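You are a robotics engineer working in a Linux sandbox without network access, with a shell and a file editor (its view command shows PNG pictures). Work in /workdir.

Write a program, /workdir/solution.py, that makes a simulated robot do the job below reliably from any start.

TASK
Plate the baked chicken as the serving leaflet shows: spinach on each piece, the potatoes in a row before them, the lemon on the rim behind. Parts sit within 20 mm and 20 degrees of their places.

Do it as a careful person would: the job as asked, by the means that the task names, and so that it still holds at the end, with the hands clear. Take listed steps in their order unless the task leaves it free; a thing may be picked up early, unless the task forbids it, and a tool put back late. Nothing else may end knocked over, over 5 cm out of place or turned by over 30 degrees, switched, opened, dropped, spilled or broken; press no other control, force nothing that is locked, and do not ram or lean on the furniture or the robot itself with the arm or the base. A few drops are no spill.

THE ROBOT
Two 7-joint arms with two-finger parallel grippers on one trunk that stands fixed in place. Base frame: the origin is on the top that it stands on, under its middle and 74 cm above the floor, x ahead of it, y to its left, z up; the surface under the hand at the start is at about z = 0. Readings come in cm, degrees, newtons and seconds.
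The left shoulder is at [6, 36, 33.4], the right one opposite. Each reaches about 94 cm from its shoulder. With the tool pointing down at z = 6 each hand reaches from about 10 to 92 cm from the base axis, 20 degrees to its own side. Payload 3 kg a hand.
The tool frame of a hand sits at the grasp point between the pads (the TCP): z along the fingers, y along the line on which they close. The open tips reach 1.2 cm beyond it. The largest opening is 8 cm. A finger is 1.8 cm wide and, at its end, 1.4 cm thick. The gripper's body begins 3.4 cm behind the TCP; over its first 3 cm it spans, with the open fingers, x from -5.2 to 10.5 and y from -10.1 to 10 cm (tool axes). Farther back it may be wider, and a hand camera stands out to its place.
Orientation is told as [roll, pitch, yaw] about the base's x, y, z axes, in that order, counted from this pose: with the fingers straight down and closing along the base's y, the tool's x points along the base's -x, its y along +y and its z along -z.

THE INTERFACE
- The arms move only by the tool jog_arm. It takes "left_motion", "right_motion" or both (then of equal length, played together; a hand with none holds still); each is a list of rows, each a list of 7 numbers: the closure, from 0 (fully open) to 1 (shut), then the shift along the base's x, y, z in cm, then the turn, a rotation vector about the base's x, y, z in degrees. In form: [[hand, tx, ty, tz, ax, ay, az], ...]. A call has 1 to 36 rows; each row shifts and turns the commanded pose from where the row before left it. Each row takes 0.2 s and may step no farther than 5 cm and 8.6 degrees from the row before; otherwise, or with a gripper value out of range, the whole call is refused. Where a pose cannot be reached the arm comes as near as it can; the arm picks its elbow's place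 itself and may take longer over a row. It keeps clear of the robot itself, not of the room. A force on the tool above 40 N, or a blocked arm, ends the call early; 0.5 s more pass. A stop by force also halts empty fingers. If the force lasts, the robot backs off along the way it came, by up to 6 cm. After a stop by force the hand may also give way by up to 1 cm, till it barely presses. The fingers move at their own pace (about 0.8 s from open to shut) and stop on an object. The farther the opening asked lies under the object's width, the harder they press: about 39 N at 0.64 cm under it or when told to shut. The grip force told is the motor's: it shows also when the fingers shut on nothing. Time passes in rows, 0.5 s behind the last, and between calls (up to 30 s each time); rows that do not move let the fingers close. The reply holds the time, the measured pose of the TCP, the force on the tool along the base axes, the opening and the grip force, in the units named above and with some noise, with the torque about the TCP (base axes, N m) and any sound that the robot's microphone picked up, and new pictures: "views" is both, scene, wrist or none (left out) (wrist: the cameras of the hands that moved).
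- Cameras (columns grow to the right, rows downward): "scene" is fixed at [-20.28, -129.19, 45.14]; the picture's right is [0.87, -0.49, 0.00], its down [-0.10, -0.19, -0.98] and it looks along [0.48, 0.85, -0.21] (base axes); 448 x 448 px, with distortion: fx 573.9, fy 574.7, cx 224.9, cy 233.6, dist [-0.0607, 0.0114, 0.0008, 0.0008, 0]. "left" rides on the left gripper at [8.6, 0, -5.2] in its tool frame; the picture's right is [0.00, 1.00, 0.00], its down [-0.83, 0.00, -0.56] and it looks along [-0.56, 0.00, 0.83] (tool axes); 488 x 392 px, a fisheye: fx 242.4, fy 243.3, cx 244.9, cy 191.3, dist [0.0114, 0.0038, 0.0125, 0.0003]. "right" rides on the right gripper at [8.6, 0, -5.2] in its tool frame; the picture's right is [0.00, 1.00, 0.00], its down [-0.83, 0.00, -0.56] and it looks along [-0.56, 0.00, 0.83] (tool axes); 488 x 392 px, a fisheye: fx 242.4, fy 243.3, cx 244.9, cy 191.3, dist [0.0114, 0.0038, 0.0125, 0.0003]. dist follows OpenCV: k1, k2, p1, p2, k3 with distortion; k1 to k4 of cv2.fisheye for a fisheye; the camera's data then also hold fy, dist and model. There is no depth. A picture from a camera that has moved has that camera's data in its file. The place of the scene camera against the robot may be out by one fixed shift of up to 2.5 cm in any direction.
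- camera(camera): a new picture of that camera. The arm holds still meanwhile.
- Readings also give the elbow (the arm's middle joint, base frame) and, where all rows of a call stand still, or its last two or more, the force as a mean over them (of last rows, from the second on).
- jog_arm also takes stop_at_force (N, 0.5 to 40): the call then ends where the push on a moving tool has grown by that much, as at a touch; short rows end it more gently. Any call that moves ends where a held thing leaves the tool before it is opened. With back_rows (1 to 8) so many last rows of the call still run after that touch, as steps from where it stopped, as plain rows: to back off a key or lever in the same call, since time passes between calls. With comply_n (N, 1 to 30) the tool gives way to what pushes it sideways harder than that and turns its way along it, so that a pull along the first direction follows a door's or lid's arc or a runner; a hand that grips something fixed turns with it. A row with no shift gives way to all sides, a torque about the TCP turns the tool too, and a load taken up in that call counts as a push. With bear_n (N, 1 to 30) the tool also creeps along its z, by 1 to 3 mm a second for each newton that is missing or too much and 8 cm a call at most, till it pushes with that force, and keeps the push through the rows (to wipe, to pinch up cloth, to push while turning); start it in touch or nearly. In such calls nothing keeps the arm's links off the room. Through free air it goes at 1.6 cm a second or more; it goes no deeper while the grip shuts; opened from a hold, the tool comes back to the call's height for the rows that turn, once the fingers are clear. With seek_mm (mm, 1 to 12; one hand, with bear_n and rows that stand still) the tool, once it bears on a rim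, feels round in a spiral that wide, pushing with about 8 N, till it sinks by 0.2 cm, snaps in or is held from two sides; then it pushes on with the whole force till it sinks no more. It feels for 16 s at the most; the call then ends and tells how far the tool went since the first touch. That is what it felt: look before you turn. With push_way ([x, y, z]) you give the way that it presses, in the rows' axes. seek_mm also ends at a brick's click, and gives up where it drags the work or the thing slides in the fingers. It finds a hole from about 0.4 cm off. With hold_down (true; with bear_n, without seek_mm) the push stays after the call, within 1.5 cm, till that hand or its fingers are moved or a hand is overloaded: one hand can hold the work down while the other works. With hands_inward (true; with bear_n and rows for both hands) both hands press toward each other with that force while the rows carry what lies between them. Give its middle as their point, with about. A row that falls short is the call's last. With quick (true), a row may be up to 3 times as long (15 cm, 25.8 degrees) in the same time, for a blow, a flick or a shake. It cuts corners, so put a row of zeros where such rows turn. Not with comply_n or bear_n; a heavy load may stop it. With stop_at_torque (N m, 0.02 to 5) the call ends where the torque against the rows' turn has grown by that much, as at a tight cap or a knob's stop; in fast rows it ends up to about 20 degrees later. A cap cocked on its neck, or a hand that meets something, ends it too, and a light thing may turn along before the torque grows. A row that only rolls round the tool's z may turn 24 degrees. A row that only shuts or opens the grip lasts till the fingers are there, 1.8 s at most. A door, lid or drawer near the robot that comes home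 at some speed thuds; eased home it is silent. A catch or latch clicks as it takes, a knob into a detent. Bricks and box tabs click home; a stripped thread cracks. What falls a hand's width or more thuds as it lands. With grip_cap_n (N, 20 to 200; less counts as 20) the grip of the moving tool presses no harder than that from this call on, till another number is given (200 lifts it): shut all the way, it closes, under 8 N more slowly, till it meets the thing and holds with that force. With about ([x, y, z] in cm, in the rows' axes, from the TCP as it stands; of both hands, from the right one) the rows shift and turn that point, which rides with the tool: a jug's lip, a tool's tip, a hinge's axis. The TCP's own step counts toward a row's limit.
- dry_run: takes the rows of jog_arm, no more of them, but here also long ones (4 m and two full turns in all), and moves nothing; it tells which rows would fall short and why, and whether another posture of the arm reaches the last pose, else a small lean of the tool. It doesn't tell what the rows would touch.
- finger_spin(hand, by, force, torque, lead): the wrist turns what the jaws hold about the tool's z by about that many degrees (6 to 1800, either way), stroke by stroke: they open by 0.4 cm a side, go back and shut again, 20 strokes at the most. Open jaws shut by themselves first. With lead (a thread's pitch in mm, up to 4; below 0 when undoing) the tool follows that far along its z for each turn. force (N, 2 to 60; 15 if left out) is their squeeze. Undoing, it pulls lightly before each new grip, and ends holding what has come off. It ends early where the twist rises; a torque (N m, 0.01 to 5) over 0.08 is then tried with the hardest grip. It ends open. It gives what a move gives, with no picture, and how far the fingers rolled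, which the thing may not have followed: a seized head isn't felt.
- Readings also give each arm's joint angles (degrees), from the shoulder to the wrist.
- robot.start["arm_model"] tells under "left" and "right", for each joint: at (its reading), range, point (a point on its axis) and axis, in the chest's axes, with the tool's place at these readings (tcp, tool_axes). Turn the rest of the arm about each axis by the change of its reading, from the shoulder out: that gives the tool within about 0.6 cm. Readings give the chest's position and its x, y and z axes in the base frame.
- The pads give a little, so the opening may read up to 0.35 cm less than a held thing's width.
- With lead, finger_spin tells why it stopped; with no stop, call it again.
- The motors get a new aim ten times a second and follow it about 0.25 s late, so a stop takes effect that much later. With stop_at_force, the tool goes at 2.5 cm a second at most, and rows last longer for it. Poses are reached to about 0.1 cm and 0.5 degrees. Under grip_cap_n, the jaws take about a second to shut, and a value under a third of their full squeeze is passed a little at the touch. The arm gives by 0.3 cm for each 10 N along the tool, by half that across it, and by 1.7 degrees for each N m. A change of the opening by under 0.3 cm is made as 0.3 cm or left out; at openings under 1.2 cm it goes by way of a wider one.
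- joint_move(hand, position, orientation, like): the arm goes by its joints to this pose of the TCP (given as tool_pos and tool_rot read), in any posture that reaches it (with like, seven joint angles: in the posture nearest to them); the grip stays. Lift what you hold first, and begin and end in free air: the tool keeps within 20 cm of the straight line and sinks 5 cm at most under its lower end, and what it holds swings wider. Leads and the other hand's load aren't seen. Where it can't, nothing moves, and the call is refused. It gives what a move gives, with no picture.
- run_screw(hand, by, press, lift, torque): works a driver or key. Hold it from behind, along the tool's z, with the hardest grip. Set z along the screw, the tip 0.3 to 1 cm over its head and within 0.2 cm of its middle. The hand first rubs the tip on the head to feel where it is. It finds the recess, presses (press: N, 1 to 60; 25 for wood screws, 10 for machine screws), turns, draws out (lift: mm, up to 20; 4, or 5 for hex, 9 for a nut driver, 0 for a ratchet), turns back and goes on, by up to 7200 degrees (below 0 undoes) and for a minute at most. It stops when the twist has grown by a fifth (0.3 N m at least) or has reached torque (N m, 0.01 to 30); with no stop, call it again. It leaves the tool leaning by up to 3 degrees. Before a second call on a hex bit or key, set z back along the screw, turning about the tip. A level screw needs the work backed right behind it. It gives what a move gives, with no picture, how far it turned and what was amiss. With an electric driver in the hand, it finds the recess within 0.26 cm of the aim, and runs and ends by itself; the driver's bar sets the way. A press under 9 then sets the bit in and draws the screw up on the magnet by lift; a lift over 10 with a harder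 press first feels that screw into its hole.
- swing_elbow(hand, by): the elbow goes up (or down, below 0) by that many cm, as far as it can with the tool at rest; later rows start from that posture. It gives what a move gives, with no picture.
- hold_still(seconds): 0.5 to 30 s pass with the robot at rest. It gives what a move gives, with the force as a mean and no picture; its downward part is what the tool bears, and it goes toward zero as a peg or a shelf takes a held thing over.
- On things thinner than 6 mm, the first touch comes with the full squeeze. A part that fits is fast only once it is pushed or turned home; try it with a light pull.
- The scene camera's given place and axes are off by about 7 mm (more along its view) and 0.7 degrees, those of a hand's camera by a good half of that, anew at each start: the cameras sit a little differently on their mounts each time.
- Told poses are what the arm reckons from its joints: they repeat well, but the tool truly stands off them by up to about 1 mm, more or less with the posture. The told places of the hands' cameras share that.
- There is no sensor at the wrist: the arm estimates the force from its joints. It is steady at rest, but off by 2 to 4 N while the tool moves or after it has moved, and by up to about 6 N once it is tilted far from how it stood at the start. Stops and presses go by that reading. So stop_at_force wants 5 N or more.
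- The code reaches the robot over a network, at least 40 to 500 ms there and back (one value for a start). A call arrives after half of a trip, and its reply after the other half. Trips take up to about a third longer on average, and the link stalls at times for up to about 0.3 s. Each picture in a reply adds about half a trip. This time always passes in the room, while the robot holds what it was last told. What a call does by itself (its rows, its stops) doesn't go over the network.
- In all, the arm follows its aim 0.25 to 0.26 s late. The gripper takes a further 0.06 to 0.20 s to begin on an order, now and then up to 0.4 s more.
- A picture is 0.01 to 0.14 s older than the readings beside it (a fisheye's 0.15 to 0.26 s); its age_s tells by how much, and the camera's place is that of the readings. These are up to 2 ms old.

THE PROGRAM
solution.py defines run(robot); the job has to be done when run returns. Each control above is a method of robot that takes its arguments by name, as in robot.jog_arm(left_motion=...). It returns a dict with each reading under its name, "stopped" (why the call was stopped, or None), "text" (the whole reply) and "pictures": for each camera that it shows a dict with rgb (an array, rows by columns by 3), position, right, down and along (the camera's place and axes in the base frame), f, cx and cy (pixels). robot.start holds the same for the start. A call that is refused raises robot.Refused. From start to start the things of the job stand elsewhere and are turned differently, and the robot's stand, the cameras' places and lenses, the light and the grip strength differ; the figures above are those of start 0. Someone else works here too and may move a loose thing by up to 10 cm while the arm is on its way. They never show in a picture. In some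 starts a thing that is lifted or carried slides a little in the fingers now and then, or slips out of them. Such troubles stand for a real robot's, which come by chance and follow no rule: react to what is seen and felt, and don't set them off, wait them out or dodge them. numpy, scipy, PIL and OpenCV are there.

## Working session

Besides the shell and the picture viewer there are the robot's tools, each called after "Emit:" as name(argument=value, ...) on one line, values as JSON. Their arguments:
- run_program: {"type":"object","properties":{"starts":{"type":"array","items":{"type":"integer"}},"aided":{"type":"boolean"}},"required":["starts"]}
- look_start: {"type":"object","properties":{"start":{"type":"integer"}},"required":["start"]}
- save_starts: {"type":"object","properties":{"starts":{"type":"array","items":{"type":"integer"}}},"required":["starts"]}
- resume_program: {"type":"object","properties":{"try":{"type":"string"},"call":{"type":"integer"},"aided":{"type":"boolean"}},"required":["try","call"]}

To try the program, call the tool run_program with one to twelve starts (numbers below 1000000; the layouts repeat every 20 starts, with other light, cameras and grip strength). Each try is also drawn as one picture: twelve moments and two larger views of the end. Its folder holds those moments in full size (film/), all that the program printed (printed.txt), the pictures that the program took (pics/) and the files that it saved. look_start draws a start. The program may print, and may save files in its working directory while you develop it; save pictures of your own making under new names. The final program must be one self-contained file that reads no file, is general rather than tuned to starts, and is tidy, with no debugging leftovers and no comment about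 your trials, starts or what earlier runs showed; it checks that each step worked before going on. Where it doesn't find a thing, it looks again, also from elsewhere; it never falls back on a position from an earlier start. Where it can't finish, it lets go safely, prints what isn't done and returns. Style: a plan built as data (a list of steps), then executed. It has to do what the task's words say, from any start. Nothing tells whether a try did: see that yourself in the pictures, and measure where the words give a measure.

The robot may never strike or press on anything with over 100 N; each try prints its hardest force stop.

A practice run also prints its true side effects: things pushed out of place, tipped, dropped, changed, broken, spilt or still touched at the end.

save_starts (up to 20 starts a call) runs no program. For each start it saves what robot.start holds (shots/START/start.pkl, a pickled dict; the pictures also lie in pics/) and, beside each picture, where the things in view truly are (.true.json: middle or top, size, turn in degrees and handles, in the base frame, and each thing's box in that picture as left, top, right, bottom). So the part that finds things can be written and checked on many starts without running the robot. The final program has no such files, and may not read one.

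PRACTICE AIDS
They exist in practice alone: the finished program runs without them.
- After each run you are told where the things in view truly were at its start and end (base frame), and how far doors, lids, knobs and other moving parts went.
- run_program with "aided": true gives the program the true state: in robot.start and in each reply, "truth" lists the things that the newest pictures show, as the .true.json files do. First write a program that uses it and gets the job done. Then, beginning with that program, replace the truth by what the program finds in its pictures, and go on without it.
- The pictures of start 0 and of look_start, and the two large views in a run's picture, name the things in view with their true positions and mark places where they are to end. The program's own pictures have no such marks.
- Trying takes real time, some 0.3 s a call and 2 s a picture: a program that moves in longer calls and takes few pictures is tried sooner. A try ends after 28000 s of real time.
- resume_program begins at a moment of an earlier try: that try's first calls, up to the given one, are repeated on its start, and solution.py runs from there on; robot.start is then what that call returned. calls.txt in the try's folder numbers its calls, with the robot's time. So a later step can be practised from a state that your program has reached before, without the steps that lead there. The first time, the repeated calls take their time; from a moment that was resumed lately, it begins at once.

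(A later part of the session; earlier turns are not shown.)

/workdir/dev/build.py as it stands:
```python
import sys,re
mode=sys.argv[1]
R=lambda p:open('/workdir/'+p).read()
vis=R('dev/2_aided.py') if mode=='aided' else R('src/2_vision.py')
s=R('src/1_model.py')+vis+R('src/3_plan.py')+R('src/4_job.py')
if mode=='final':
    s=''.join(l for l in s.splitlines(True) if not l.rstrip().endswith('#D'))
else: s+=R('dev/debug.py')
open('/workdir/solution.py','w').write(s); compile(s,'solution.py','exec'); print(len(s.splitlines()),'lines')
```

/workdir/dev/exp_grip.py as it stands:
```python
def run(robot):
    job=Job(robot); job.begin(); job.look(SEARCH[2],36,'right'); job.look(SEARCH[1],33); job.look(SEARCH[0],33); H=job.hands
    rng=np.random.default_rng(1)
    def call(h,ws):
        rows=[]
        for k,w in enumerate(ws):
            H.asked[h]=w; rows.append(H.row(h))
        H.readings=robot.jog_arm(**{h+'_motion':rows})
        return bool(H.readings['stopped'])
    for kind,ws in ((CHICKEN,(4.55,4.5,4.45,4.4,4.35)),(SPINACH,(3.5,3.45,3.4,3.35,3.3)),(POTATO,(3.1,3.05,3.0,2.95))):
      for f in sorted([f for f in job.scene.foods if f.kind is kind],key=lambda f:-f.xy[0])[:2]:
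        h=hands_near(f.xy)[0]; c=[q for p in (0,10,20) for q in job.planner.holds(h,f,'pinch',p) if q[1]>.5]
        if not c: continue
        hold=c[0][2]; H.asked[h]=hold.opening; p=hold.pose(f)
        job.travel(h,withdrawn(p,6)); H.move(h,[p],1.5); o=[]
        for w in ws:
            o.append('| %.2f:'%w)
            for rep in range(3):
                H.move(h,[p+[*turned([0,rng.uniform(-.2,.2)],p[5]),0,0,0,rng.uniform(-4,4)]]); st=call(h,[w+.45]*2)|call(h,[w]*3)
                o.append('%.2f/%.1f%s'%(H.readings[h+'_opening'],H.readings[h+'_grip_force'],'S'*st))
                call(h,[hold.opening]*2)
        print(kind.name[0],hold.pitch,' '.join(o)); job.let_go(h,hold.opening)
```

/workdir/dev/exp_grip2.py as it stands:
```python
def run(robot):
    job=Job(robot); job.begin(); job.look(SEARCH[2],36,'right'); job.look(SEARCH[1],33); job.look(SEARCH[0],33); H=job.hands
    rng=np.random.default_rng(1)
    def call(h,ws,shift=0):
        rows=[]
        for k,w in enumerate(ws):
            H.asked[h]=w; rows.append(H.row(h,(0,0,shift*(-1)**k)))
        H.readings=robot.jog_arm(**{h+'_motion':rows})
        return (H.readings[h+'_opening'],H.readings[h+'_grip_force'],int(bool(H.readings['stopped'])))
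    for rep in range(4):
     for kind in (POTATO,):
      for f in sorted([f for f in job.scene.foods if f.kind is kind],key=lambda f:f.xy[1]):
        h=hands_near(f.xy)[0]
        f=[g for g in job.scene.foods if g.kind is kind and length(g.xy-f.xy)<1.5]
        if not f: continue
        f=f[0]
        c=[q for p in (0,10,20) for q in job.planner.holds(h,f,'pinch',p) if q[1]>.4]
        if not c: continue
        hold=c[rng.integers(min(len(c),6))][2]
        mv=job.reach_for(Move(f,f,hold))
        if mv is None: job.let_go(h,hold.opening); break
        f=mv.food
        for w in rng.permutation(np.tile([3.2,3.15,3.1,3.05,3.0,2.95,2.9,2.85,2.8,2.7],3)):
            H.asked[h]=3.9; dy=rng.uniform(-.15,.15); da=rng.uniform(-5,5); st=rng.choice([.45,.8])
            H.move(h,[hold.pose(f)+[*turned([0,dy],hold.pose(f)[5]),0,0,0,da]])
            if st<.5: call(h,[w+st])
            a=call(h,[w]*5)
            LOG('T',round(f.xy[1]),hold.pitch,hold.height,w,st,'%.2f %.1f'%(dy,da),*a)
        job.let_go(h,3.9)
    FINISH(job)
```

View /workdir/runs/025_start51/film.png

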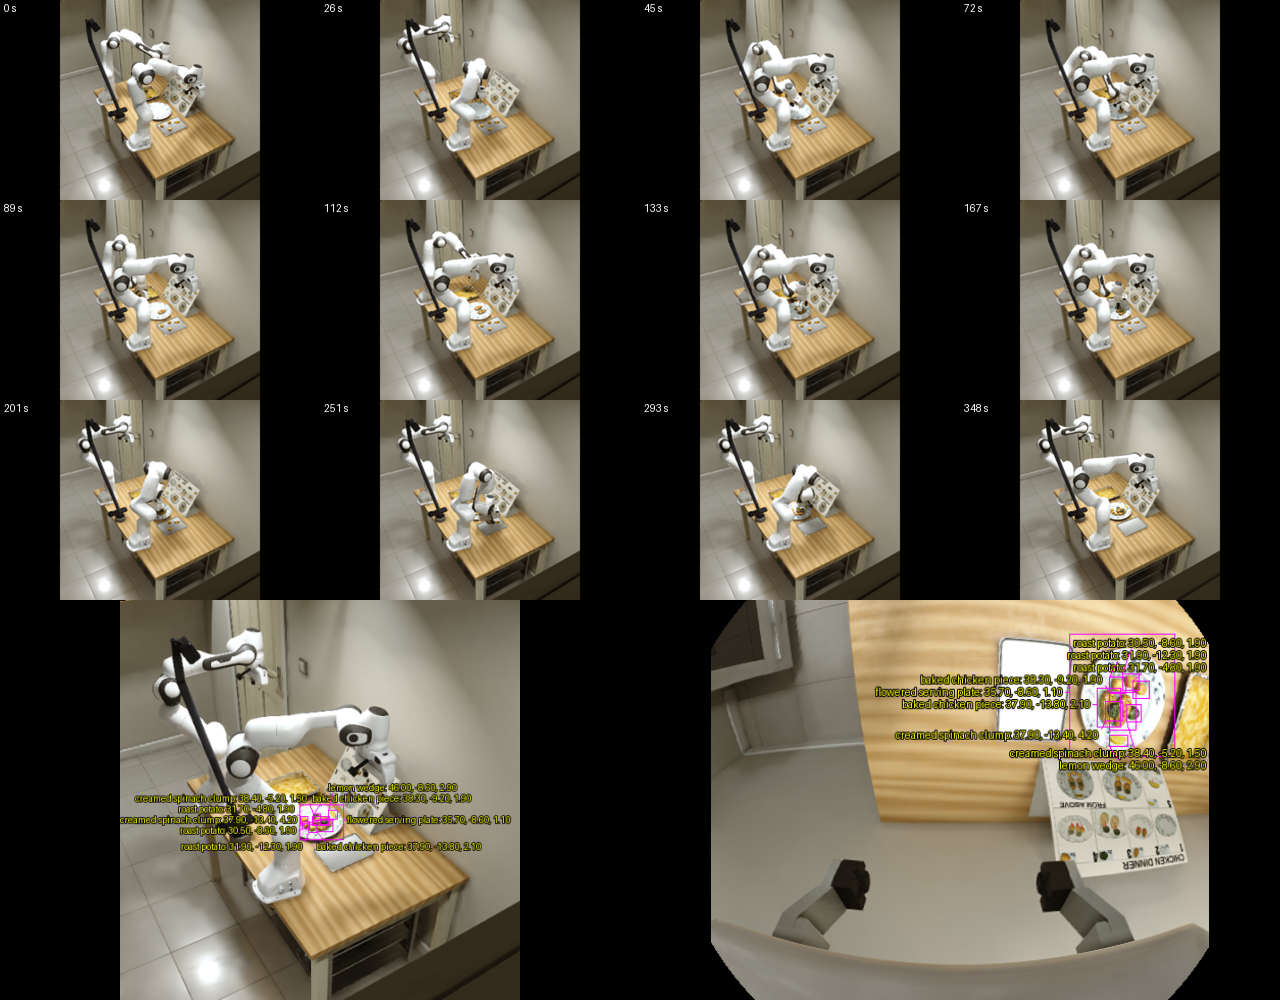

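```bash
cd /workdir; head -48 runs/025_start51/log.txt | cut -c1-130 | tail -34; cat > dev/hist.py <<'E'
import pickle,numpy as np,sys
S=pickle.load(open(sys.argv[1]+'/shots.pkl','rb')); last=None
for i,s in enumerate(S):
    cur=[(tuple(t['centre']),t['yaw'],t['tilt']) for t in s['truth'] if sys.argv[2] in t['name']]
    if cur!=last and cur: print(i,s['tag'],s['pose'].round().astype(int),' '.join('%s %d t%d;'%c for c in cur).replace(', ',','))
    last=cur or last
E
python3 dev/hist.py runs/025_start51 chicken; grep -v '^  \[' runs/025_start56/log.txt | sed -n '1,/spinach/p' | cut -c1-140 | sed 's/stopped in //; s/the held thing left the tool; the comman*/HELD/';  python3 dev/hist.py runs/025_start56 chicken | head -20
```

```text
  [12 cal t=48.7]
  [13 cal t=51.3]
  [14 close t=53.6]
right chicken left pinch  [32.3 25.7  2.9  0.  10.  -7. ] [ 38.4 -12.    3.1   0.   10.   -0. ] 6.0
  [15 pre t=55.2]
jump 4.25 4.39/8.7
pinch 4.25 4.39/9.6
  [16 hover t=71.5]
put 4.39/8.7
  [17 plate t=80.6]
  [18 close t=82.9]
left chicken left pinch  [32.3 17.3  2.6  0.   0.   7. ] [38.4 -5.1  2.8  0.   0.   0. ] 6.0
  [19 pre t=84.8]
jump 4.25 4.37/11.6
pinch 4.25 4.37/11.5
  [20 hover t=99.7]
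put 4.38/11.5
  [21 plate t=108.8]
  [22 close t=111.7]
right spinach left pinch  [ 43.   27.4   2.    0.    0.  -52. ] [ 38.3 -12.1   5.2   0.    0.  -45. ] 5.0
  [23 pre t=115.1]
jump 3.24 3.36/9.5
pinch 3.24 3.36/9.1
  [24 hover t=132.0]
put 3.36/9.4
  [25 plate t=141.9]
  [26 close t=144.2]
left spinach left pinch  [ 41.   13.7   2.    0.    0.  -95. ] [  38.4   -5.1    2.2    0.     0.  -120. ] 5.0
  [27 pre t=148.6]
pinch 3.24 3.30/7.8
  [28 hover t=163.1]
put 3.30/7.4
  [29 plate t=174.8]
  [30 close t=182.1]
0 first [38  0 28  0 20  0] (32.3,25.7,1.7) -7 t0; (32.3,17.3,1.7) 7 t0;
16 hover [ 39 -12   5   0  10   0] (38.6,-12.1,3.5) 0 t0; (32.3,17.3,1.7) 7 t0;
17 plate [42 -9 22  0 20  0] (38.3,-12.1,2.0) 1 t2; (32.3,17.3,1.7) 7 t0;
20 hover [38 -5  4  0  0  0] (38.3,-12.1,2.0) 1 t2; (38.4,-5.2,3.5) 0 t1;
21 plate [42 -9 22  0 20  0] (38.3,-12.1,2.0) 1 t2; (38.5,-5.1,2.0) 0 t2;
28 hover [  38   -5    4    0    0 -120] (37.9,-13.6,2.1) 10 t4; (38.0,-9.0,1.9) -6 t0;
29 plate [42 -9 22  0 20  0] (37.9,-13.8,2.1) 10 t5; (37.9,-9.2,1.9) -6 t0;
41 plate [42 -9 22  0 20  0] (37.9,-13.8,2.1) 10 t5; (38.3,-9.2,1.9) -6 t0;
fmax 20.5 0.0
fmax 19.1 0.0
right chicken left pinch  [32.3 25.7  2.9  0.  10.  -7. ] [ 37.9 -11.9   3.1   0.   10.    1. ] 6.0
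gone
right chicken left pinch  [32.3 17.3  2.6  0.   0.   7. ] [ 37.9 -11.9   2.8   0.    0.    1. ] 6.0
pinch 4.25 4.40/7.4
stop row 6 (left hand): HELD [35.2 15.4  9.8 -0.1 -0.1  1.1]
lost 4.22 0.1
right chicken left pinch  [38.5 19.   2.6  0.   0.  53. ] [ 37.9 -11.9   2.8   0.    0.    1. ] 6.0
pinch 4.25 4.42/6.0
put 4.42/5.8
left chicken left pinch slide [30.4 27.   2.6  0.  10.  -7. ] [32.  25.8  2.6  0.  10.  -7. ] 5.1
pinch 4.25 4.40/7.4
left chicken left pinch  [31.  25.9  2.9  0.  10.  -7. ] [37.7 -5.   3.1  0.  10.   1. ] 6.0
pinch 4.25 4.40/6.9
stop row 18 (left hand): HELD [38.  -5.   4.6  0.4 10.4  1. ]
lost 4.14 0.1
left chicken right press slide [37.1 -4.   4.4  0.   0.  10. ] [35.8 -2.5  4.6  0.   0.  10. ] 0.0
press z -0.01 [-2.8, -0.4, 7.5]
left chicken right press slide [35.9 -2.9  4.5  0.   0.  10. ] [33.9 -3.2  4.6  0.   0.  10. ] 0.0
stop row 7 (right hand): the force on the tool changed by as muc [36.  -2.9  4.7  0.   0.  10. ]
press z 0.08 [-2.8, -1.6, 6.5]
left chicken right pinch  [ 33.8  -3.6   3.2   0.    0.  -19. ] [37.7 -4.9  3.1  0.   0.   2. ] 6.0
pinch 4.25 4.40/6.5
stop row 4 (right hand): HELD [ 33.8  -3.7   4.7  -0.3   0.2 -19.2]
lost 4.29 0.0
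left chicken right pinch  [ 33.9  -3.9   3.1   0.    0.  -16. ] [37.7 -4.9  3.1  0.   0.   2. ] 6.0
pinch 4.25 4.40/6.3
put 4.40/5.8
right spinach left pinch  [ 40.4  27.3   2.    0.    0.  -48. ] [ 37.9 -11.9   5.2   0.    0.  -43. ] 5.0
0 first [38  0 28  0 20  0] (32.3,25.7,1.7) -7 t0; (32.3,17.3,1.7) 7 t0;
15 pre [33 26  9  0 10 -7] (29.6,27.1,1.7) -7 t0; (32.3,17.3,1.7) 7 t0;
19 lost [42 15 22  0 20  0] (29.6,27.1,1.7) -7 t0; (38.5,19.0,1.7) 53 t0;
22 hover [ 38 -12   4   0   0   1] (29.6,27.1,1.7) -7 t0; (37.9,-11.9,3.5) 2 t1;
23 plate [41 -9 22  0 20  0] (29.6,27.1,1.7) -7 t0; (37.9,-11.9,2.0) 1 t2;
26 close [38 26 14  0 20  0] (31.0,25.9,1.7) -7 t0; (37.9,-11.9,2.0) 1 t2;
28 lost [44 -5 22  0 20  0] (37.1,-4.0,2.0) -20 t2; (37.9,-11.9,2.0) 1 t2;
31 close [42 -2 14  0 20  0] (35.9,-2.9,2.1) -20 t5; (37.9,-11.9,2.0) 1 t2;
33 close [40 -3 14  0 20  0] (33.8,-3.6,2.1) -19 t5; (37.9,-11.9,2.0) 1 t2;
35 lost [40 -4 22  0 20  0] (33.9,-3.9,2.0) -16 t4; (37.9,-11.9,2.0) 1 t2;
38 hover [38 -5  5  0  0  2] (37.6,-4.9,3.5) 2 t4; (37.9,-11.9,2.0) 1 t2;
39 plate [41 -8 22  0 20  0] (37.5,-4.9,2.0) 1 t2; (37.9,-11.9,2.0) 1 t2;
```

```bash
cd /workdir; sed -i 's/for kind in (POTATO,):/for kind in (CHICKEN,):/; s/\[3.2,3.15,3.1,3.05,3.0,2.95,2.9,2.85,2.8,2.7\],3/[4.55,4.5,4.46,4.42,4.38,4.34,4.3,4.25],3/; s/H.asked\[h\]=3.9; dy/H.asked[h]=5.3; dy/; s/job.let_go(h,3.9)/job.let_go(h,5.3)/; s/st=rng.choice(\[.45,.8\])/st=.8/; s/range(4)/range(3)/' dev/exp_grip2.py; python3 dev/build.py aided; cat dev/exp_grip2.py >> solution.py
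```

```text
871 lines
```

Emit:
run_program(starts=[54,55], aided=true)

```text
start 54: the program ran to its end; ended at 37 s after 23 calls; force stops 0; side effects: none; picture: runs/026_start54/film.png
truly, at the start (base frame, cm): flowered serving plate middle [29.4, -5.9, 1.1], turned -94.0 degrees; baked chicken piece middle [27.3, 25.7, 1.7], turned -7.0 degrees; creamed spinach clump middle [41.4, 23.7, 1.3], turned 59.0 degrees; baked chicken piece middle [27.3, 17.3, 1.7], turned 7.0 degrees; creamed spinach clump middle [43.2, 17.0, 1.3], turned -14.0 degrees; roast potato middle [25.3, -29.5, 1.7], turned -90.0 degrees; roast potato middle [27.0, -35.1, 1.7], turned -6.0 degrees; roast potato middle [32.3, -30.0, 1.7], turned -10.0 degrees; lemon wedge middle [38.7, -33.1, 1.3], turned -144.0 degrees; serving leaflet middle [57.3, -7.0, 13.3], turned -90.0 degrees; steel tray middle [32.3, -33.0, 0.6], turned -90.0 degrees; small foil-lined pan middle [32.3, 21.5, 1.8], turned -90.0 degrees
truly, at the end (base frame, cm): flowered serving plate middle [29.4, -5.9, 1.1], turned -94.0 degrees; baked chicken piece middle [27.3, 25.7, 1.7], turned -7.0 degrees; creamed spinach clump middle [41.4, 23.7, 1.3], turned 59.0 degrees; baked chicken piece middle [32.8, 17.6, 1.7], turned 6.0 degrees; creamed spinach clump middle [43.2, 17.0, 1.3], turned -14.0 degrees; roast potato middle [25.3, -29.5, 1.7], turned -90.0 degrees; roast potato middle [27.0, -35.1, 1.7], turned -6.0 degrees; roast potato middle [32.3, -30.0, 1.7], turned -10.0 degrees; lemon wedge middle [38.7, -33.1, 1.3], turned -144.0 degrees; small foil-lined pan middle [32.3, 21.5, 1.8], turned -90.0 degrees; serving leaflet middle [57.3, -7.0, 13.3], turned -90.0 degrees
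 | pics 6 cpu 1 {'gone': 3}

start 55: the program ran to its end; ended at 334 s after 191 calls; force stops 0; side effects: none; picture: runs/026_start55/film.png
truly, at the start (base frame, cm): flowered serving plate middle [30.5, -3.0, 1.1], turned -83.0 degrees; baked chicken piece middle [27.3, 30.7, 1.7], turned -7.0 degrees; creamed spinach clump middle [39.5, 33.4, 1.3], turned 63.0 degrees; baked chicken piece middle [27.3, 22.3, 1.7], turned 7.0 degrees; creamed spinach clump middle [38.4, 18.9, 1.3], turned -109.0 degrees; roast potato middle [23.2, -29.2, 1.7], turned -79.0 degrees; roast potato middle [28.1, -37.2, 1.7], turned -76.0 degrees; roast potato middle [30.2, -28.4, 1.7], turned 1.0 degrees; lemon wedge middle [39.0, -26.5, 1.3], turned 97.0 degrees; serving leaflet middle [57.6, -1.7, 13.3], turned -90.0 degrees; small foil-lined pan middle [32.3, 26.5, 1.8], turned -90.0 degrees; steel tray middle [30.7, -31.3, 0.6], turned -79.0 degrees
truly, at the end (base frame, cm): flowered serving plate middle [30.5, -3.0, 1.1], turned -83.0 degrees; baked chicken piece middle [36.6, 27.9, 1.7], turned -7.0 degrees; creamed spinach clump middle [39.5, 33.4, 1.3], turned 63.0 degrees; baked chicken piece middle [27.4, 22.1, 1.7], turned 6.0 degrees; creamed spinach clump middle [38.4, 18.9, 1.3], turned -109.0 degrees; roast potato middle [23.2, -29.2, 1.7], turned -79.0 degrees; roast potato middle [28.1, -37.2, 1.7], turned -76.0 degrees; roast potato middle [30.2, -28.4, 1.7], turned 1.0 degrees; lemon wedge middle [39.0, -26.5, 1.3], turned 97.0 degrees; small foil-lined pan middle [32.3, 26.5, 1.8], turned -90.0 degrees; serving leaflet middle [57.6, -1.7, 13.3], turned -90.0 degrees
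 | pics 9 cpu 1 {'gone': 3}
```

```bash
cd /workdir; cat > dev/gt.py <<'E'
import numpy as np,glob,sys
for d in sorted(glob.glob('runs/%s*'%sys.argv[1])):
    A=np.array([[float(x) for x in l.split()[1:]] for l in open(d+'/log.txt') if l.startswith('T')]); print(d)
    for w in sorted(set(A[:,3]))[::-1]:
        B=A[(A[:,3]==w)]; B=B[np.argsort(B[:,8])]
        print(w,' '.join('%.2f/%.0f%s'%(b[7],b[8],'H'*int(b[9])) for b in B))
E
python3 dev/gt.py 026
```

```text
runs/026_start54Traceback (most recent call last):
  File "/workdir/dev/gt.py", line 4, in <module>
    for w in sorted(set(A[:,3]))[::-1]:
                        ~^^^^^
IndexError: too many indices for array: array is 1-dimensional, but 2 were indexed
```

```bash
cd /workdir; sed -i 's/if mv is None: job.let_go(h,hold.opening); break/if mv is None: job.let_go(h,hold.opening); job.look(SEARCH[0],33); continue/; s/for rep in range(3)/for rep in range(4)/' dev/exp_grip2.py; python3 dev/build.py aided; cat dev/exp_grip2.py >> solution.py; sed -i 's/; print(d)$/.reshape(-1,10); print(d)/' dev/gt.py; cat dev/gt.py | head -4
```

```text
871 lines
import numpy as np,glob,sys
for d in sorted(glob.glob('runs/%s*'%sys.argv[1])):
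    A=np.array([[float(x) for x in l.split()[1:]] for l in open(d+'/log.txt') if l.startswith('T')]).reshape(-1,10); print(d)
    for w in sorted(set(A[:,3]))[::-1]:
```

Emit:
run_program(starts=[54,52], aided=true)

```text
start 54: the program ran to its end; ended at 698 s after 459 calls; force stops 0; side effects: none; picture: runs/027_start54/film.png
truly, at the start (base frame, cm): flowered serving plate middle [29.4, -5.9, 1.1], turned -94.0 degrees; baked chicken piece middle [27.3, 25.7, 1.7], turned -7.0 degrees; creamed spinach clump middle [41.4, 23.7, 1.3], turned 59.0 degrees; baked chicken piece middle [27.3, 17.3, 1.7], turned 7.0 degrees; creamed spinach clump middle [43.2, 17.0, 1.3], turned -14.0 degrees; roast potato middle [25.3, -29.5, 1.7], turned -90.0 degrees; roast potato middle [27.0, -35.1, 1.7], turned -6.0 degrees; roast potato middle [32.3, -30.0, 1.7], turned -10.0 degrees; lemon wedge middle [38.7, -33.1, 1.3], turned -144.0 degrees; serving leaflet middle [57.3, -7.0, 13.3], turned -90.0 degrees; steel tray middle [32.3, -33.0, 0.6], turned -90.0 degrees; small foil-lined pan middle [32.3, 21.5, 1.8], turned -90.0 degrees
truly, at the end (base frame, cm): flowered serving plate middle [29.4, -5.9, 1.1], turned -94.0 degrees; baked chicken piece middle [27.3, 25.6, 1.7], turned -8.0 degrees; creamed spinach clump middle [41.4, 23.7, 1.3], turned 59.0 degrees; baked chicken piece middle [27.8, 17.1, 1.7], turned 14.0 degrees; creamed spinach clump middle [43.2, 17.0, 1.3], turned -14.0 degrees; roast potato middle [25.3, -29.5, 1.7], turned -90.0 degrees; roast potato middle [27.0, -35.1, 1.7], turned -6.0 degrees; roast potato middle [32.3, -30.0, 1.7], turned -10.0 degrees; lemon wedge middle [38.7, -33.1, 1.3], turned -144.0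 degrees; small foil-lined pan middle [32.3, 21.5, 1.8], turned -90.0 degrees; serving leaflet middle [57.3, -7.0, 13.3], turned -90.0 degrees
 | pics 11 cpu 2 {}

start 52: the program ran to its end; ended at 651 s after 459 calls; force stops 0; side effects: none; picture: runs/027_start52/film.png
truly, at the start (base frame, cm): flowered serving plate middle [34.4, 6.3, 1.1], turned -90.0 degrees; baked chicken piece middle [32.3, 40.7, 1.7], turned -7.0 degrees; creamed spinach clump middle [43.7, 29.2, 1.3], turned 27.0 degrees; baked chicken piece middle [32.3, 32.3, 1.7], turned 7.0 degrees; creamed spinach clump middle [45.9, 48.6, 0.9], turned 69.0 degrees; roast potato middle [30.7, -14.1, 1.7], turned -95.0 degrees; roast potato middle [32.6, -21.3, 1.7], turned -55.0 degrees; roast potato middle [39.0, -13.5, 1.7], turned 167.0 degrees; lemon wedge middle [44.7, -24.0, 1.3], turned 127.0 degrees; serving leaflet middle [63.2, 5.5, 13.3], turned -90.0 degrees; small foil-lined pan middle [37.3, 36.5, 1.8], turned -90.0 degrees; steel tray middle [37.4, -18.1, 0.6], turned -95.0 degrees
truly, at the end (base frame, cm): flowered serving plate middle [34.4, 6.3, 1.1], turned -90.0 degrees; baked chicken piece middle [32.3, 40.9, 1.7], turned 0.0 degrees; creamed spinach clump middle [43.7, 29.2, 1.3], turned 27.0 degrees; baked chicken piece middle [32.9, 32.4, 1.7], turned 11.0 degrees; roast potato middle [30.7, -14.1, 1.7], turned -95.0 degrees; roast potato middle [32.6, -21.3, 1.7], turned -55.0 degrees; roast potato middle [39.0, -13.5, 1.7], turned 167.0 degrees; lemon wedge middle [44.7, -24.0, 1.3], turned 127.0 degrees; small foil-lined pan middle [37.3, 36.5, 1.8], turned -90.0 degrees
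 | pics 11 cpu 2 {}
```

```bash
cd /workdir; python3 dev/gt.py 026_start55; python3 dev/gt.py 027
```

```text
runs/026_start55
4.55 4.61/0 4.58/0 4.58/0 4.58/0 4.58/1 4.61/1 4.61/1 4.54/1 4.54/1
4.5 4.54/2 4.54/2 4.54/2 4.26/16 4.26/16 4.29/16H 4.26/16 4.29/16 4.29/16
4.46 4.51/2 4.51/2 4.54/2 4.26/16H 4.26/16H 4.26/16H 4.26/17H 4.29/17H 4.26/17H
4.42 4.51/2 4.51/3 4.51/3 4.51/3 4.51/3 4.51/3 4.51/4 4.26/17H 4.26/17H
4.38 4.48/3 4.48/3 4.48/3 4.51/4 4.48/4 4.45/4 4.45/4 4.45/5 4.45/5
4.34 4.45/4 4.48/4 4.45/4 4.45/4 4.45/4 4.45/5 4.48/5 4.48/5 4.45/5
4.3 4.42/5 4.45/5 4.42/5 4.45/6 4.42/6 4.42/6 4.42/6 4.42/6 4.45/6
4.25 4.42/6 4.42/6 4.42/6 4.42/6 4.42/7 4.42/7 4.42/7 4.42/7 4.42/7
runs/027_start52
4.55 4.61/0 4.61/0 4.54/0 4.61/0 4.58/0 4.61/0 4.58/0 4.61/0 4.61/1 4.58/1 4.58/1 4.61/1 4.58/1 4.54/1 4.61/1 4.58/1 4.61/1 4.61/1 4.58/1 4.54/2 4.64/2 4.64/2 4.48/4 4.51/4
4.5 4.54/1 4.54/1 4.54/1 4.54/1 4.54/1 4.54/1 4.58/1 4.54/1 4.54/1 4.54/2 4.54/2 4.54/2 4.58/2 4.54/2 4.58/2 4.54/2 4.58/2 4.61/3 4.45/4 4.29/17H 4.22/17 4.29/17 4.32/17H 4.29/18
4.46 4.54/1 4.54/1 4.54/2 4.54/2 4.54/2 4.54/2 4.54/2 4.54/2 4.54/2 4.51/2 4.54/2 4.58/2 4.58/3 4.22/16H 4.26/16H 4.22/17H 4.26/17H 4.26/17H 4.29/17H 4.29/18H 4.29/18H 4.29/18H 4.29/18H 4.29/18H
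4.42 4.42/1H 4.51/2 4.51/2 4.54/2 4.51/2 4.51/2 4.51/2 4.51/2 4.51/2 4.51/2 4.51/2 4.54/3 4.51/3 4.54/3 4.54/3 4.51/3 4.51/3 4.54/4 4.54/4 4.61/5 4.29/17H 4.29/18H 4.29/18H 4.29/18H
4.38 4.51/2 4.51/2 4.51/2 4.48/3 4.51/3 4.51/3 4.54/3 4.48/3 4.48/3 4.51/3 4.51/3 4.51/3 4.51/3 4.51/3 4.54/3 4.48/3 4.48/3 4.51/3 4.48/3 4.51/3 4.54/4 4.51/4 4.51/4 4.48/4
4.34 4.51/2 4.51/2 4.48/2 4.48/3 4.51/3 4.51/3 4.48/3 4.51/3 4.51/3 4.48/3 4.51/3 4.51/3 4.51/3 4.48/3 4.48/3 4.48/4 4.48/4 4.48/4 4.48/4 4.48/4 4.48/4 4.48/4 4.51/5 4.54/5
4.3 4.48/3 4.48/3 4.48/3 4.48/4 4.48/4 4.48/4 4.48/4 4.45/4 4.48/4 4.45/4 4.45/4 4.48/4 4.48/4 4.45/4 4.45/4 4.48/4 4.45/4 4.51/5 4.51/5 4.51/5 4.45/5 4.51/5 4.51/6 4.54/6
4.25 4.45/4 4.48/4 4.48/4 4.45/4 4.45/4 4.45/4 4.45/4 4.45/5 4.45/5 4.48/5 4.48/5 4.45/5 4.45/5 4.42/5 4.45/5 4.45/5 4.45/5 4.48/6 4.45/6 4.48/6 4.45/6 4.45/6 4.45/6 4.54/6
runs/027_start54
4.55 4.53/0 4.53/0 4.53/0 4.59/0 4.59/0 4.56/0 4.56/0 4.56/0 4.59/0 4.56/0 4.59/0 4.59/0 4.56/0 4.59/0 4.53/0 4.59/0 4.56/0 4.59/0 4.59/0 4.53/0 4.59/0 4.53/1 4.53/1 4.59/2
4.5 4.53/0 4.44/0 4.47/0 4.47/0 4.50/0 4.53/0 4.53/0 4.53/0 4.47/0 4.53/0 4.47/0 4.53/0 4.53/0 4.47/0 4.50/0 4.53/0 4.47/0 4.53/1 4.50/1 4.50/1 4.53/2 4.41/5 4.41/6 4.44/7
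4.46 4.44/0 4.41/0 4.44/0 4.47/0 4.44/0 4.41/0 4.47/0 4.50/0 4.47/0 4.44/0 4.50/0 4.44/0 4.50/0 4.47/0 4.44/0 4.50/1 4.47/1 4.50/2 4.53/4 4.35/6 4.41/6 4.35/6 4.41/7 4.44/7H
4.42 4.41/0 4.44/0 4.47/0 4.47/0 4.44/0 4.44/0 4.41/0 4.47/0 4.38/0 4.38/0 4.47/1 4.38/1 4.44/1 4.44/1 4.41/1 4.41/1 4.44/1 4.41/1 4.47/2 4.44/2H 4.32/6 4.38/6 4.50/7 4.44/8
4.38 4.41/0 4.41/0 4.38/0 4.38/0 4.41/0 4.41/1 4.35/1 4.38/1 4.38/1 4.35/1 4.41/1 4.38/1 4.41/1 4.38/2 4.38/2H 4.47/5 4.47/6 4.47/6 4.32/6 4.32/6 4.29/6 4.29/6 4.32/7 4.11/28H
4.34 4.35/1 4.38/1 4.35/1 4.35/2 4.32/2 4.38/2 4.35/2 4.35/2 4.38/2 4.38/3 4.35/3 4.41/4 4.41/4 4.41/5 4.26/6 4.26/6 4.29/6 4.26/6 4.41/7 4.32/7 4.29/7 4.05/28H 4.11/30H 4.17/32H
4.3 4.32/1 4.35/3 4.32/3 4.35/3 4.38/3 4.35/3 4.35/3 4.35/3 4.38/3 4.35/4 4.35/4H 4.41/6 4.23/6 4.23/6 4.23/7 4.44/7 4.20/7 4.23/7 4.26/7H 4.44/7 4.26/7H 4.38/7H 4.05/30H 4.08/32H
4.25 4.26/3H 4.29/3 4.29/4 4.35/4 4.35/5 4.32/6H 4.29/6 4.26/7 4.29/7 4.41/7 4.32/8 4.38/9 4.38/11 4.44/11 3.99/30H 4.02/31H 3.99/31 4.02/31 4.02/31H 4.02/31H 4.02/31H 4.02/31H 4.05/32H 4.05/34H
```

```bash
cd /workdir; cat dev/cam.py dev/mont.py; cat > dev/data.py <<'E'
import pickle,glob,numpy as np,cv2
def runs(pat=('022','025')):
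    return {int(d.split('start')[1]):d for p in pat for d in sorted(glob.glob('/workdir/runs/%s_*'%p))}
def load(d): return pickle.load(open(d+'/shots.pkl','rb'))
def sheet(ims,cols,path='/workdir/dev/v.png',labels=None):
    ims=[np.ascontiguousarray(i if i.ndim==3 else np.dstack([i]*3)).astype(np.uint8).copy() for i in ims]
    if labels is not None:
        for i,l in zip(ims,labels): cv2.putText(i,str(l),(3,14),0,.45,(255,0,0),1,cv2.LINE_AA)
    ims+= [np.zeros_like(ims[0])]*(-len(ims)%cols)
    cv2.imwrite(path,np.vstack([np.hstack(ims[k:k+cols]) for k in range(0,len(ims),cols)])[...,::-1])
E
python3 - <<'E'
import sys; sys.path.insert(0,'/workdir/dev')
from data import *
ims=[];lab=[]
for st,d in runs().items():
    S=load(d); s=[s for s in S if s['tag']=='close'][0]
    ims.append(s['pic']['rgb'][:270,70:420][::-1,::-1]); lab.append(st)
sheet(ims,4,labels=lab)
E
```

```text
import numpy as np, cv2
def project(p,P):
    d=np.asarray(P,float)-p['position']
    x,y,z=d@p['right'],d@p['down'],d@p['along']
    r=np.hypot(x,y)+1e-9; th=np.arctan2(r,z); k=p['dist']
    td=th*(1+k[0]*th**2+k[1]*th**4+k[2]*th**6+k[3]*th**8)
    return np.stack([p['cx']+p['f']*td*x/r,p['cy']+p['fy']*td*y/r],-1)
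def warp(p,P,interp=cv2.INTER_CUBIC):
    uv=project(p,P).astype(np.float32)
    return cv2.remap(p['rgb'],uv[...,0],uv[...,1],interp)
def top(p,c,half,z,s):
    a=np.arange(-half*s,half*s+1)/s
    X,Y=np.meshgrid(c[0]-a,c[1]-a,indexing='ij')
    return warp(p,np.stack([X,Y,X*0+z],-1))
import sys,pickle,numpy as np,cv2
def montage(ims,cols,path,labels=None):
    h=max(i.shape[0] for i in ims); w=max(i.shape[1] for i in ims)
    rows=(len(ims)+cols-1)//cols; M=np.zeros((rows*h,cols*w,3),np.uint8)
    for k,i in enumerate(ims):
        i=np.ascontiguousarray(i if i.ndim==3 else np.dstack([i]*3)).astype(np.uint8)
        if labels: cv2.putText(i,str(labels[k]),(3,13),0,.45,(255,255,0),1)
        M[k//cols*h:k//cols*h+i.shape[0],k%cols*w:k%cols*w+i.shape[1]]=i
    cv2.imwrite(path,M[...,::-1])
```

View /workdir/dev/v.png

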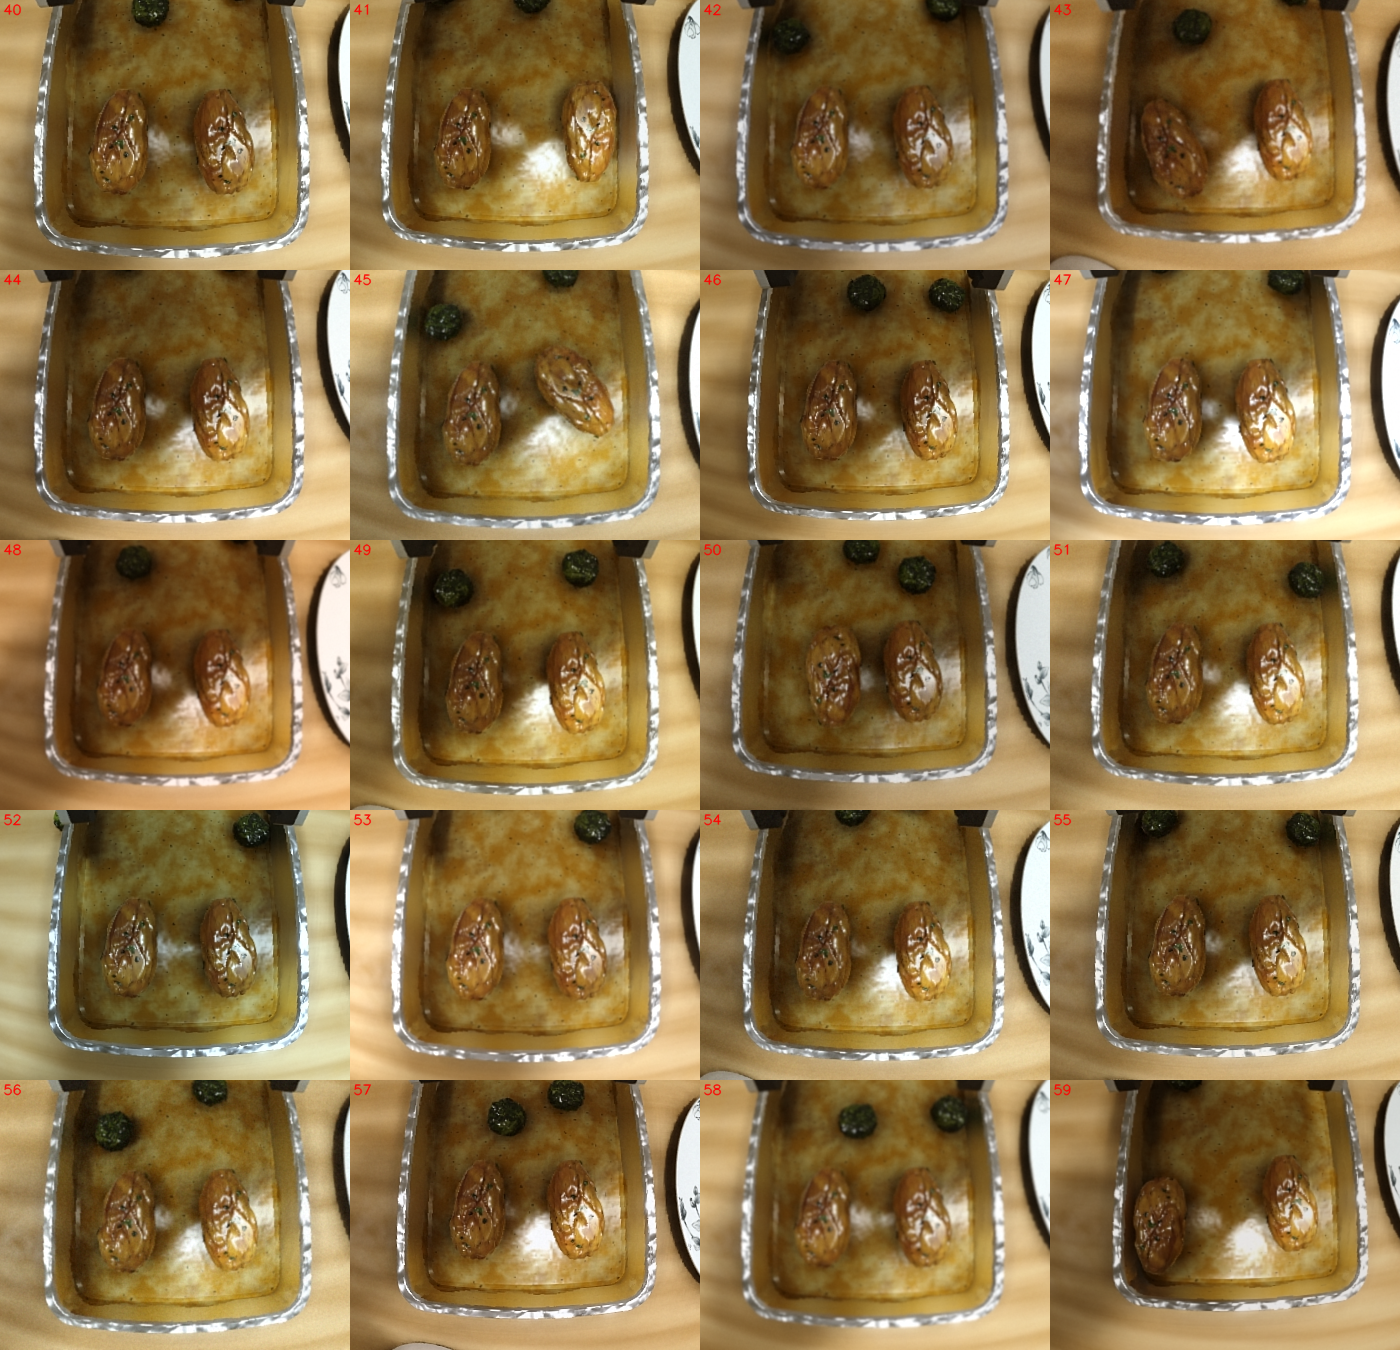

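```bash
cd /workdir; python3 - <<'E'
import sys; sys.path.insert(0,'/workdir/dev')
from data import *
ims=[];lab=[]
for st,d in list(runs().items()):
    if st not in (40,41,43,45,48,52,53,58): continue
    S=load(d); s=[s for s in S if s['tag']=='close' and s['hand']=='right' and s['pose'][1]<-12][0]
    ims.append(s['pic']['rgb'][:270,70:420][::-1,::-1]); lab.append(st)
    s=[s for s in S if s['tag']=='plate'][-1]
    ims.append(s['pic']['rgb'][:270,70:420][::-1,::-1]); lab.append(st)
sheet(ims,4,labels=lab)
E
```

```text
(no output)
```

View /workdir/dev/v.png

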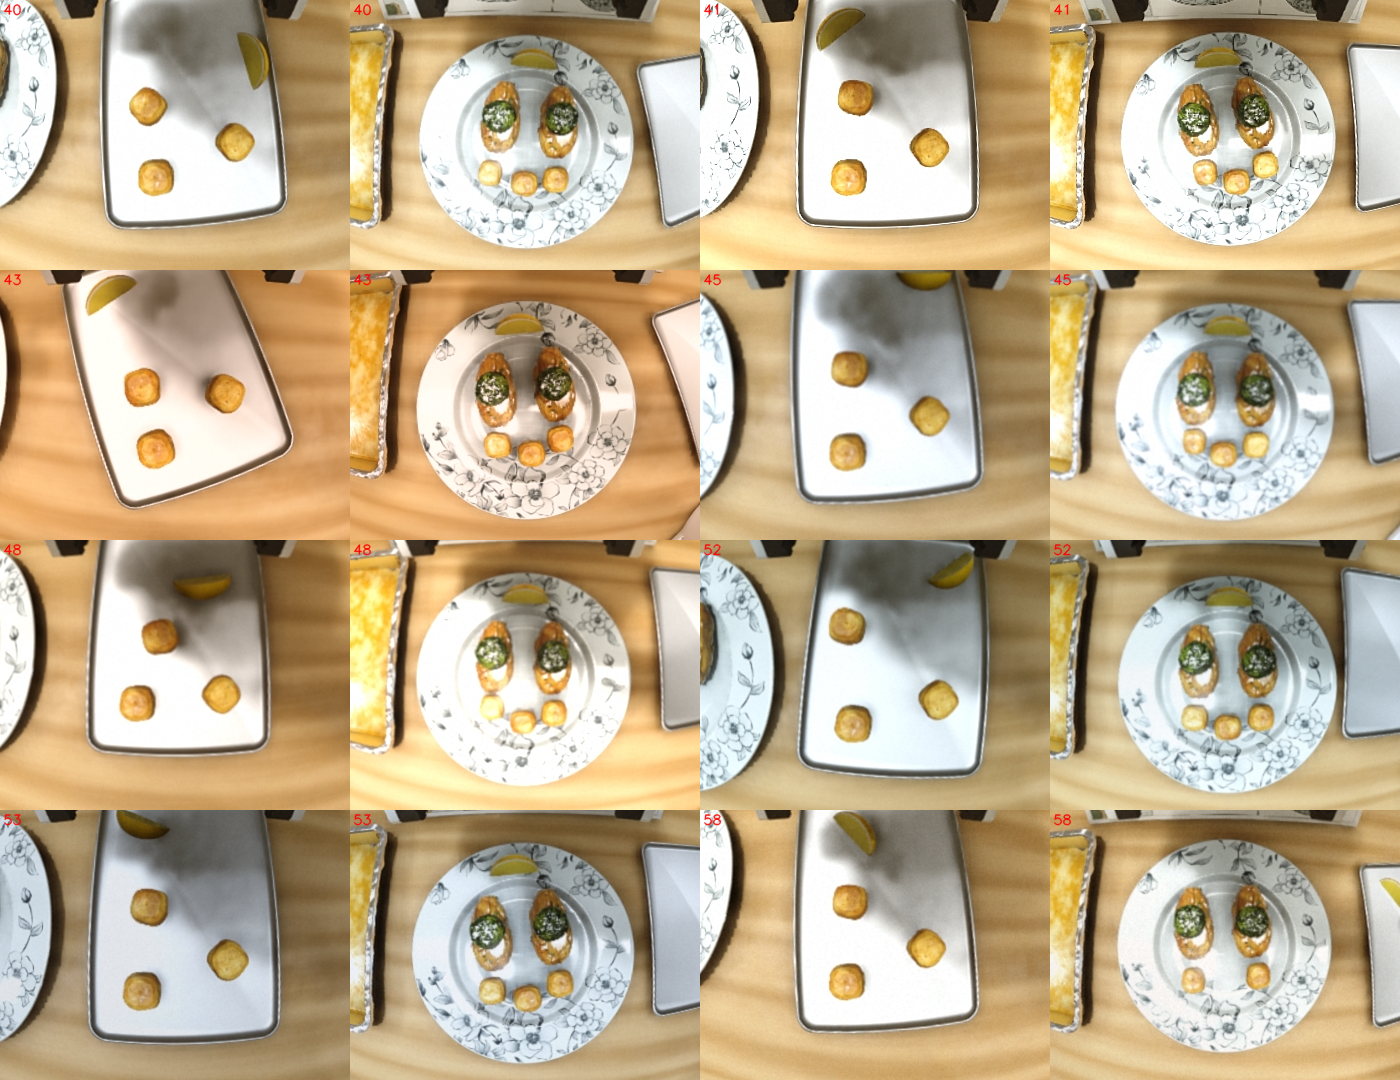

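```bash
cd /workdir; python3 - <<'E'
import sys; sys.path.insert(0,'/workdir/dev')
from data import *
S=load(runs()[43]); ims=[];lab=[]
for i in (0,1,3,4,5,8):
    ims.append(S[i]['pic']['rgb']); lab.append(S[i]['tag'])
for tag,k in (('pre',0),('pre',4),('pre',-1),('hover',1),('hover',3),('hover',-1)):
    s=[s for s in S if s['tag']==tag][k]; ims.append(s['pic']['rgb']); lab.append('%s %.1f'%(tag,s['opening']))
sheet(ims,3,labels=lab); print(S[0]['pic'].keys())
E
```

```text
dict_keys(['position', 'right', 'down', 'along', 'f', 'cx', 'cy', 'fy', 'dist', 'model', 'age_s', 'rgb'])
```

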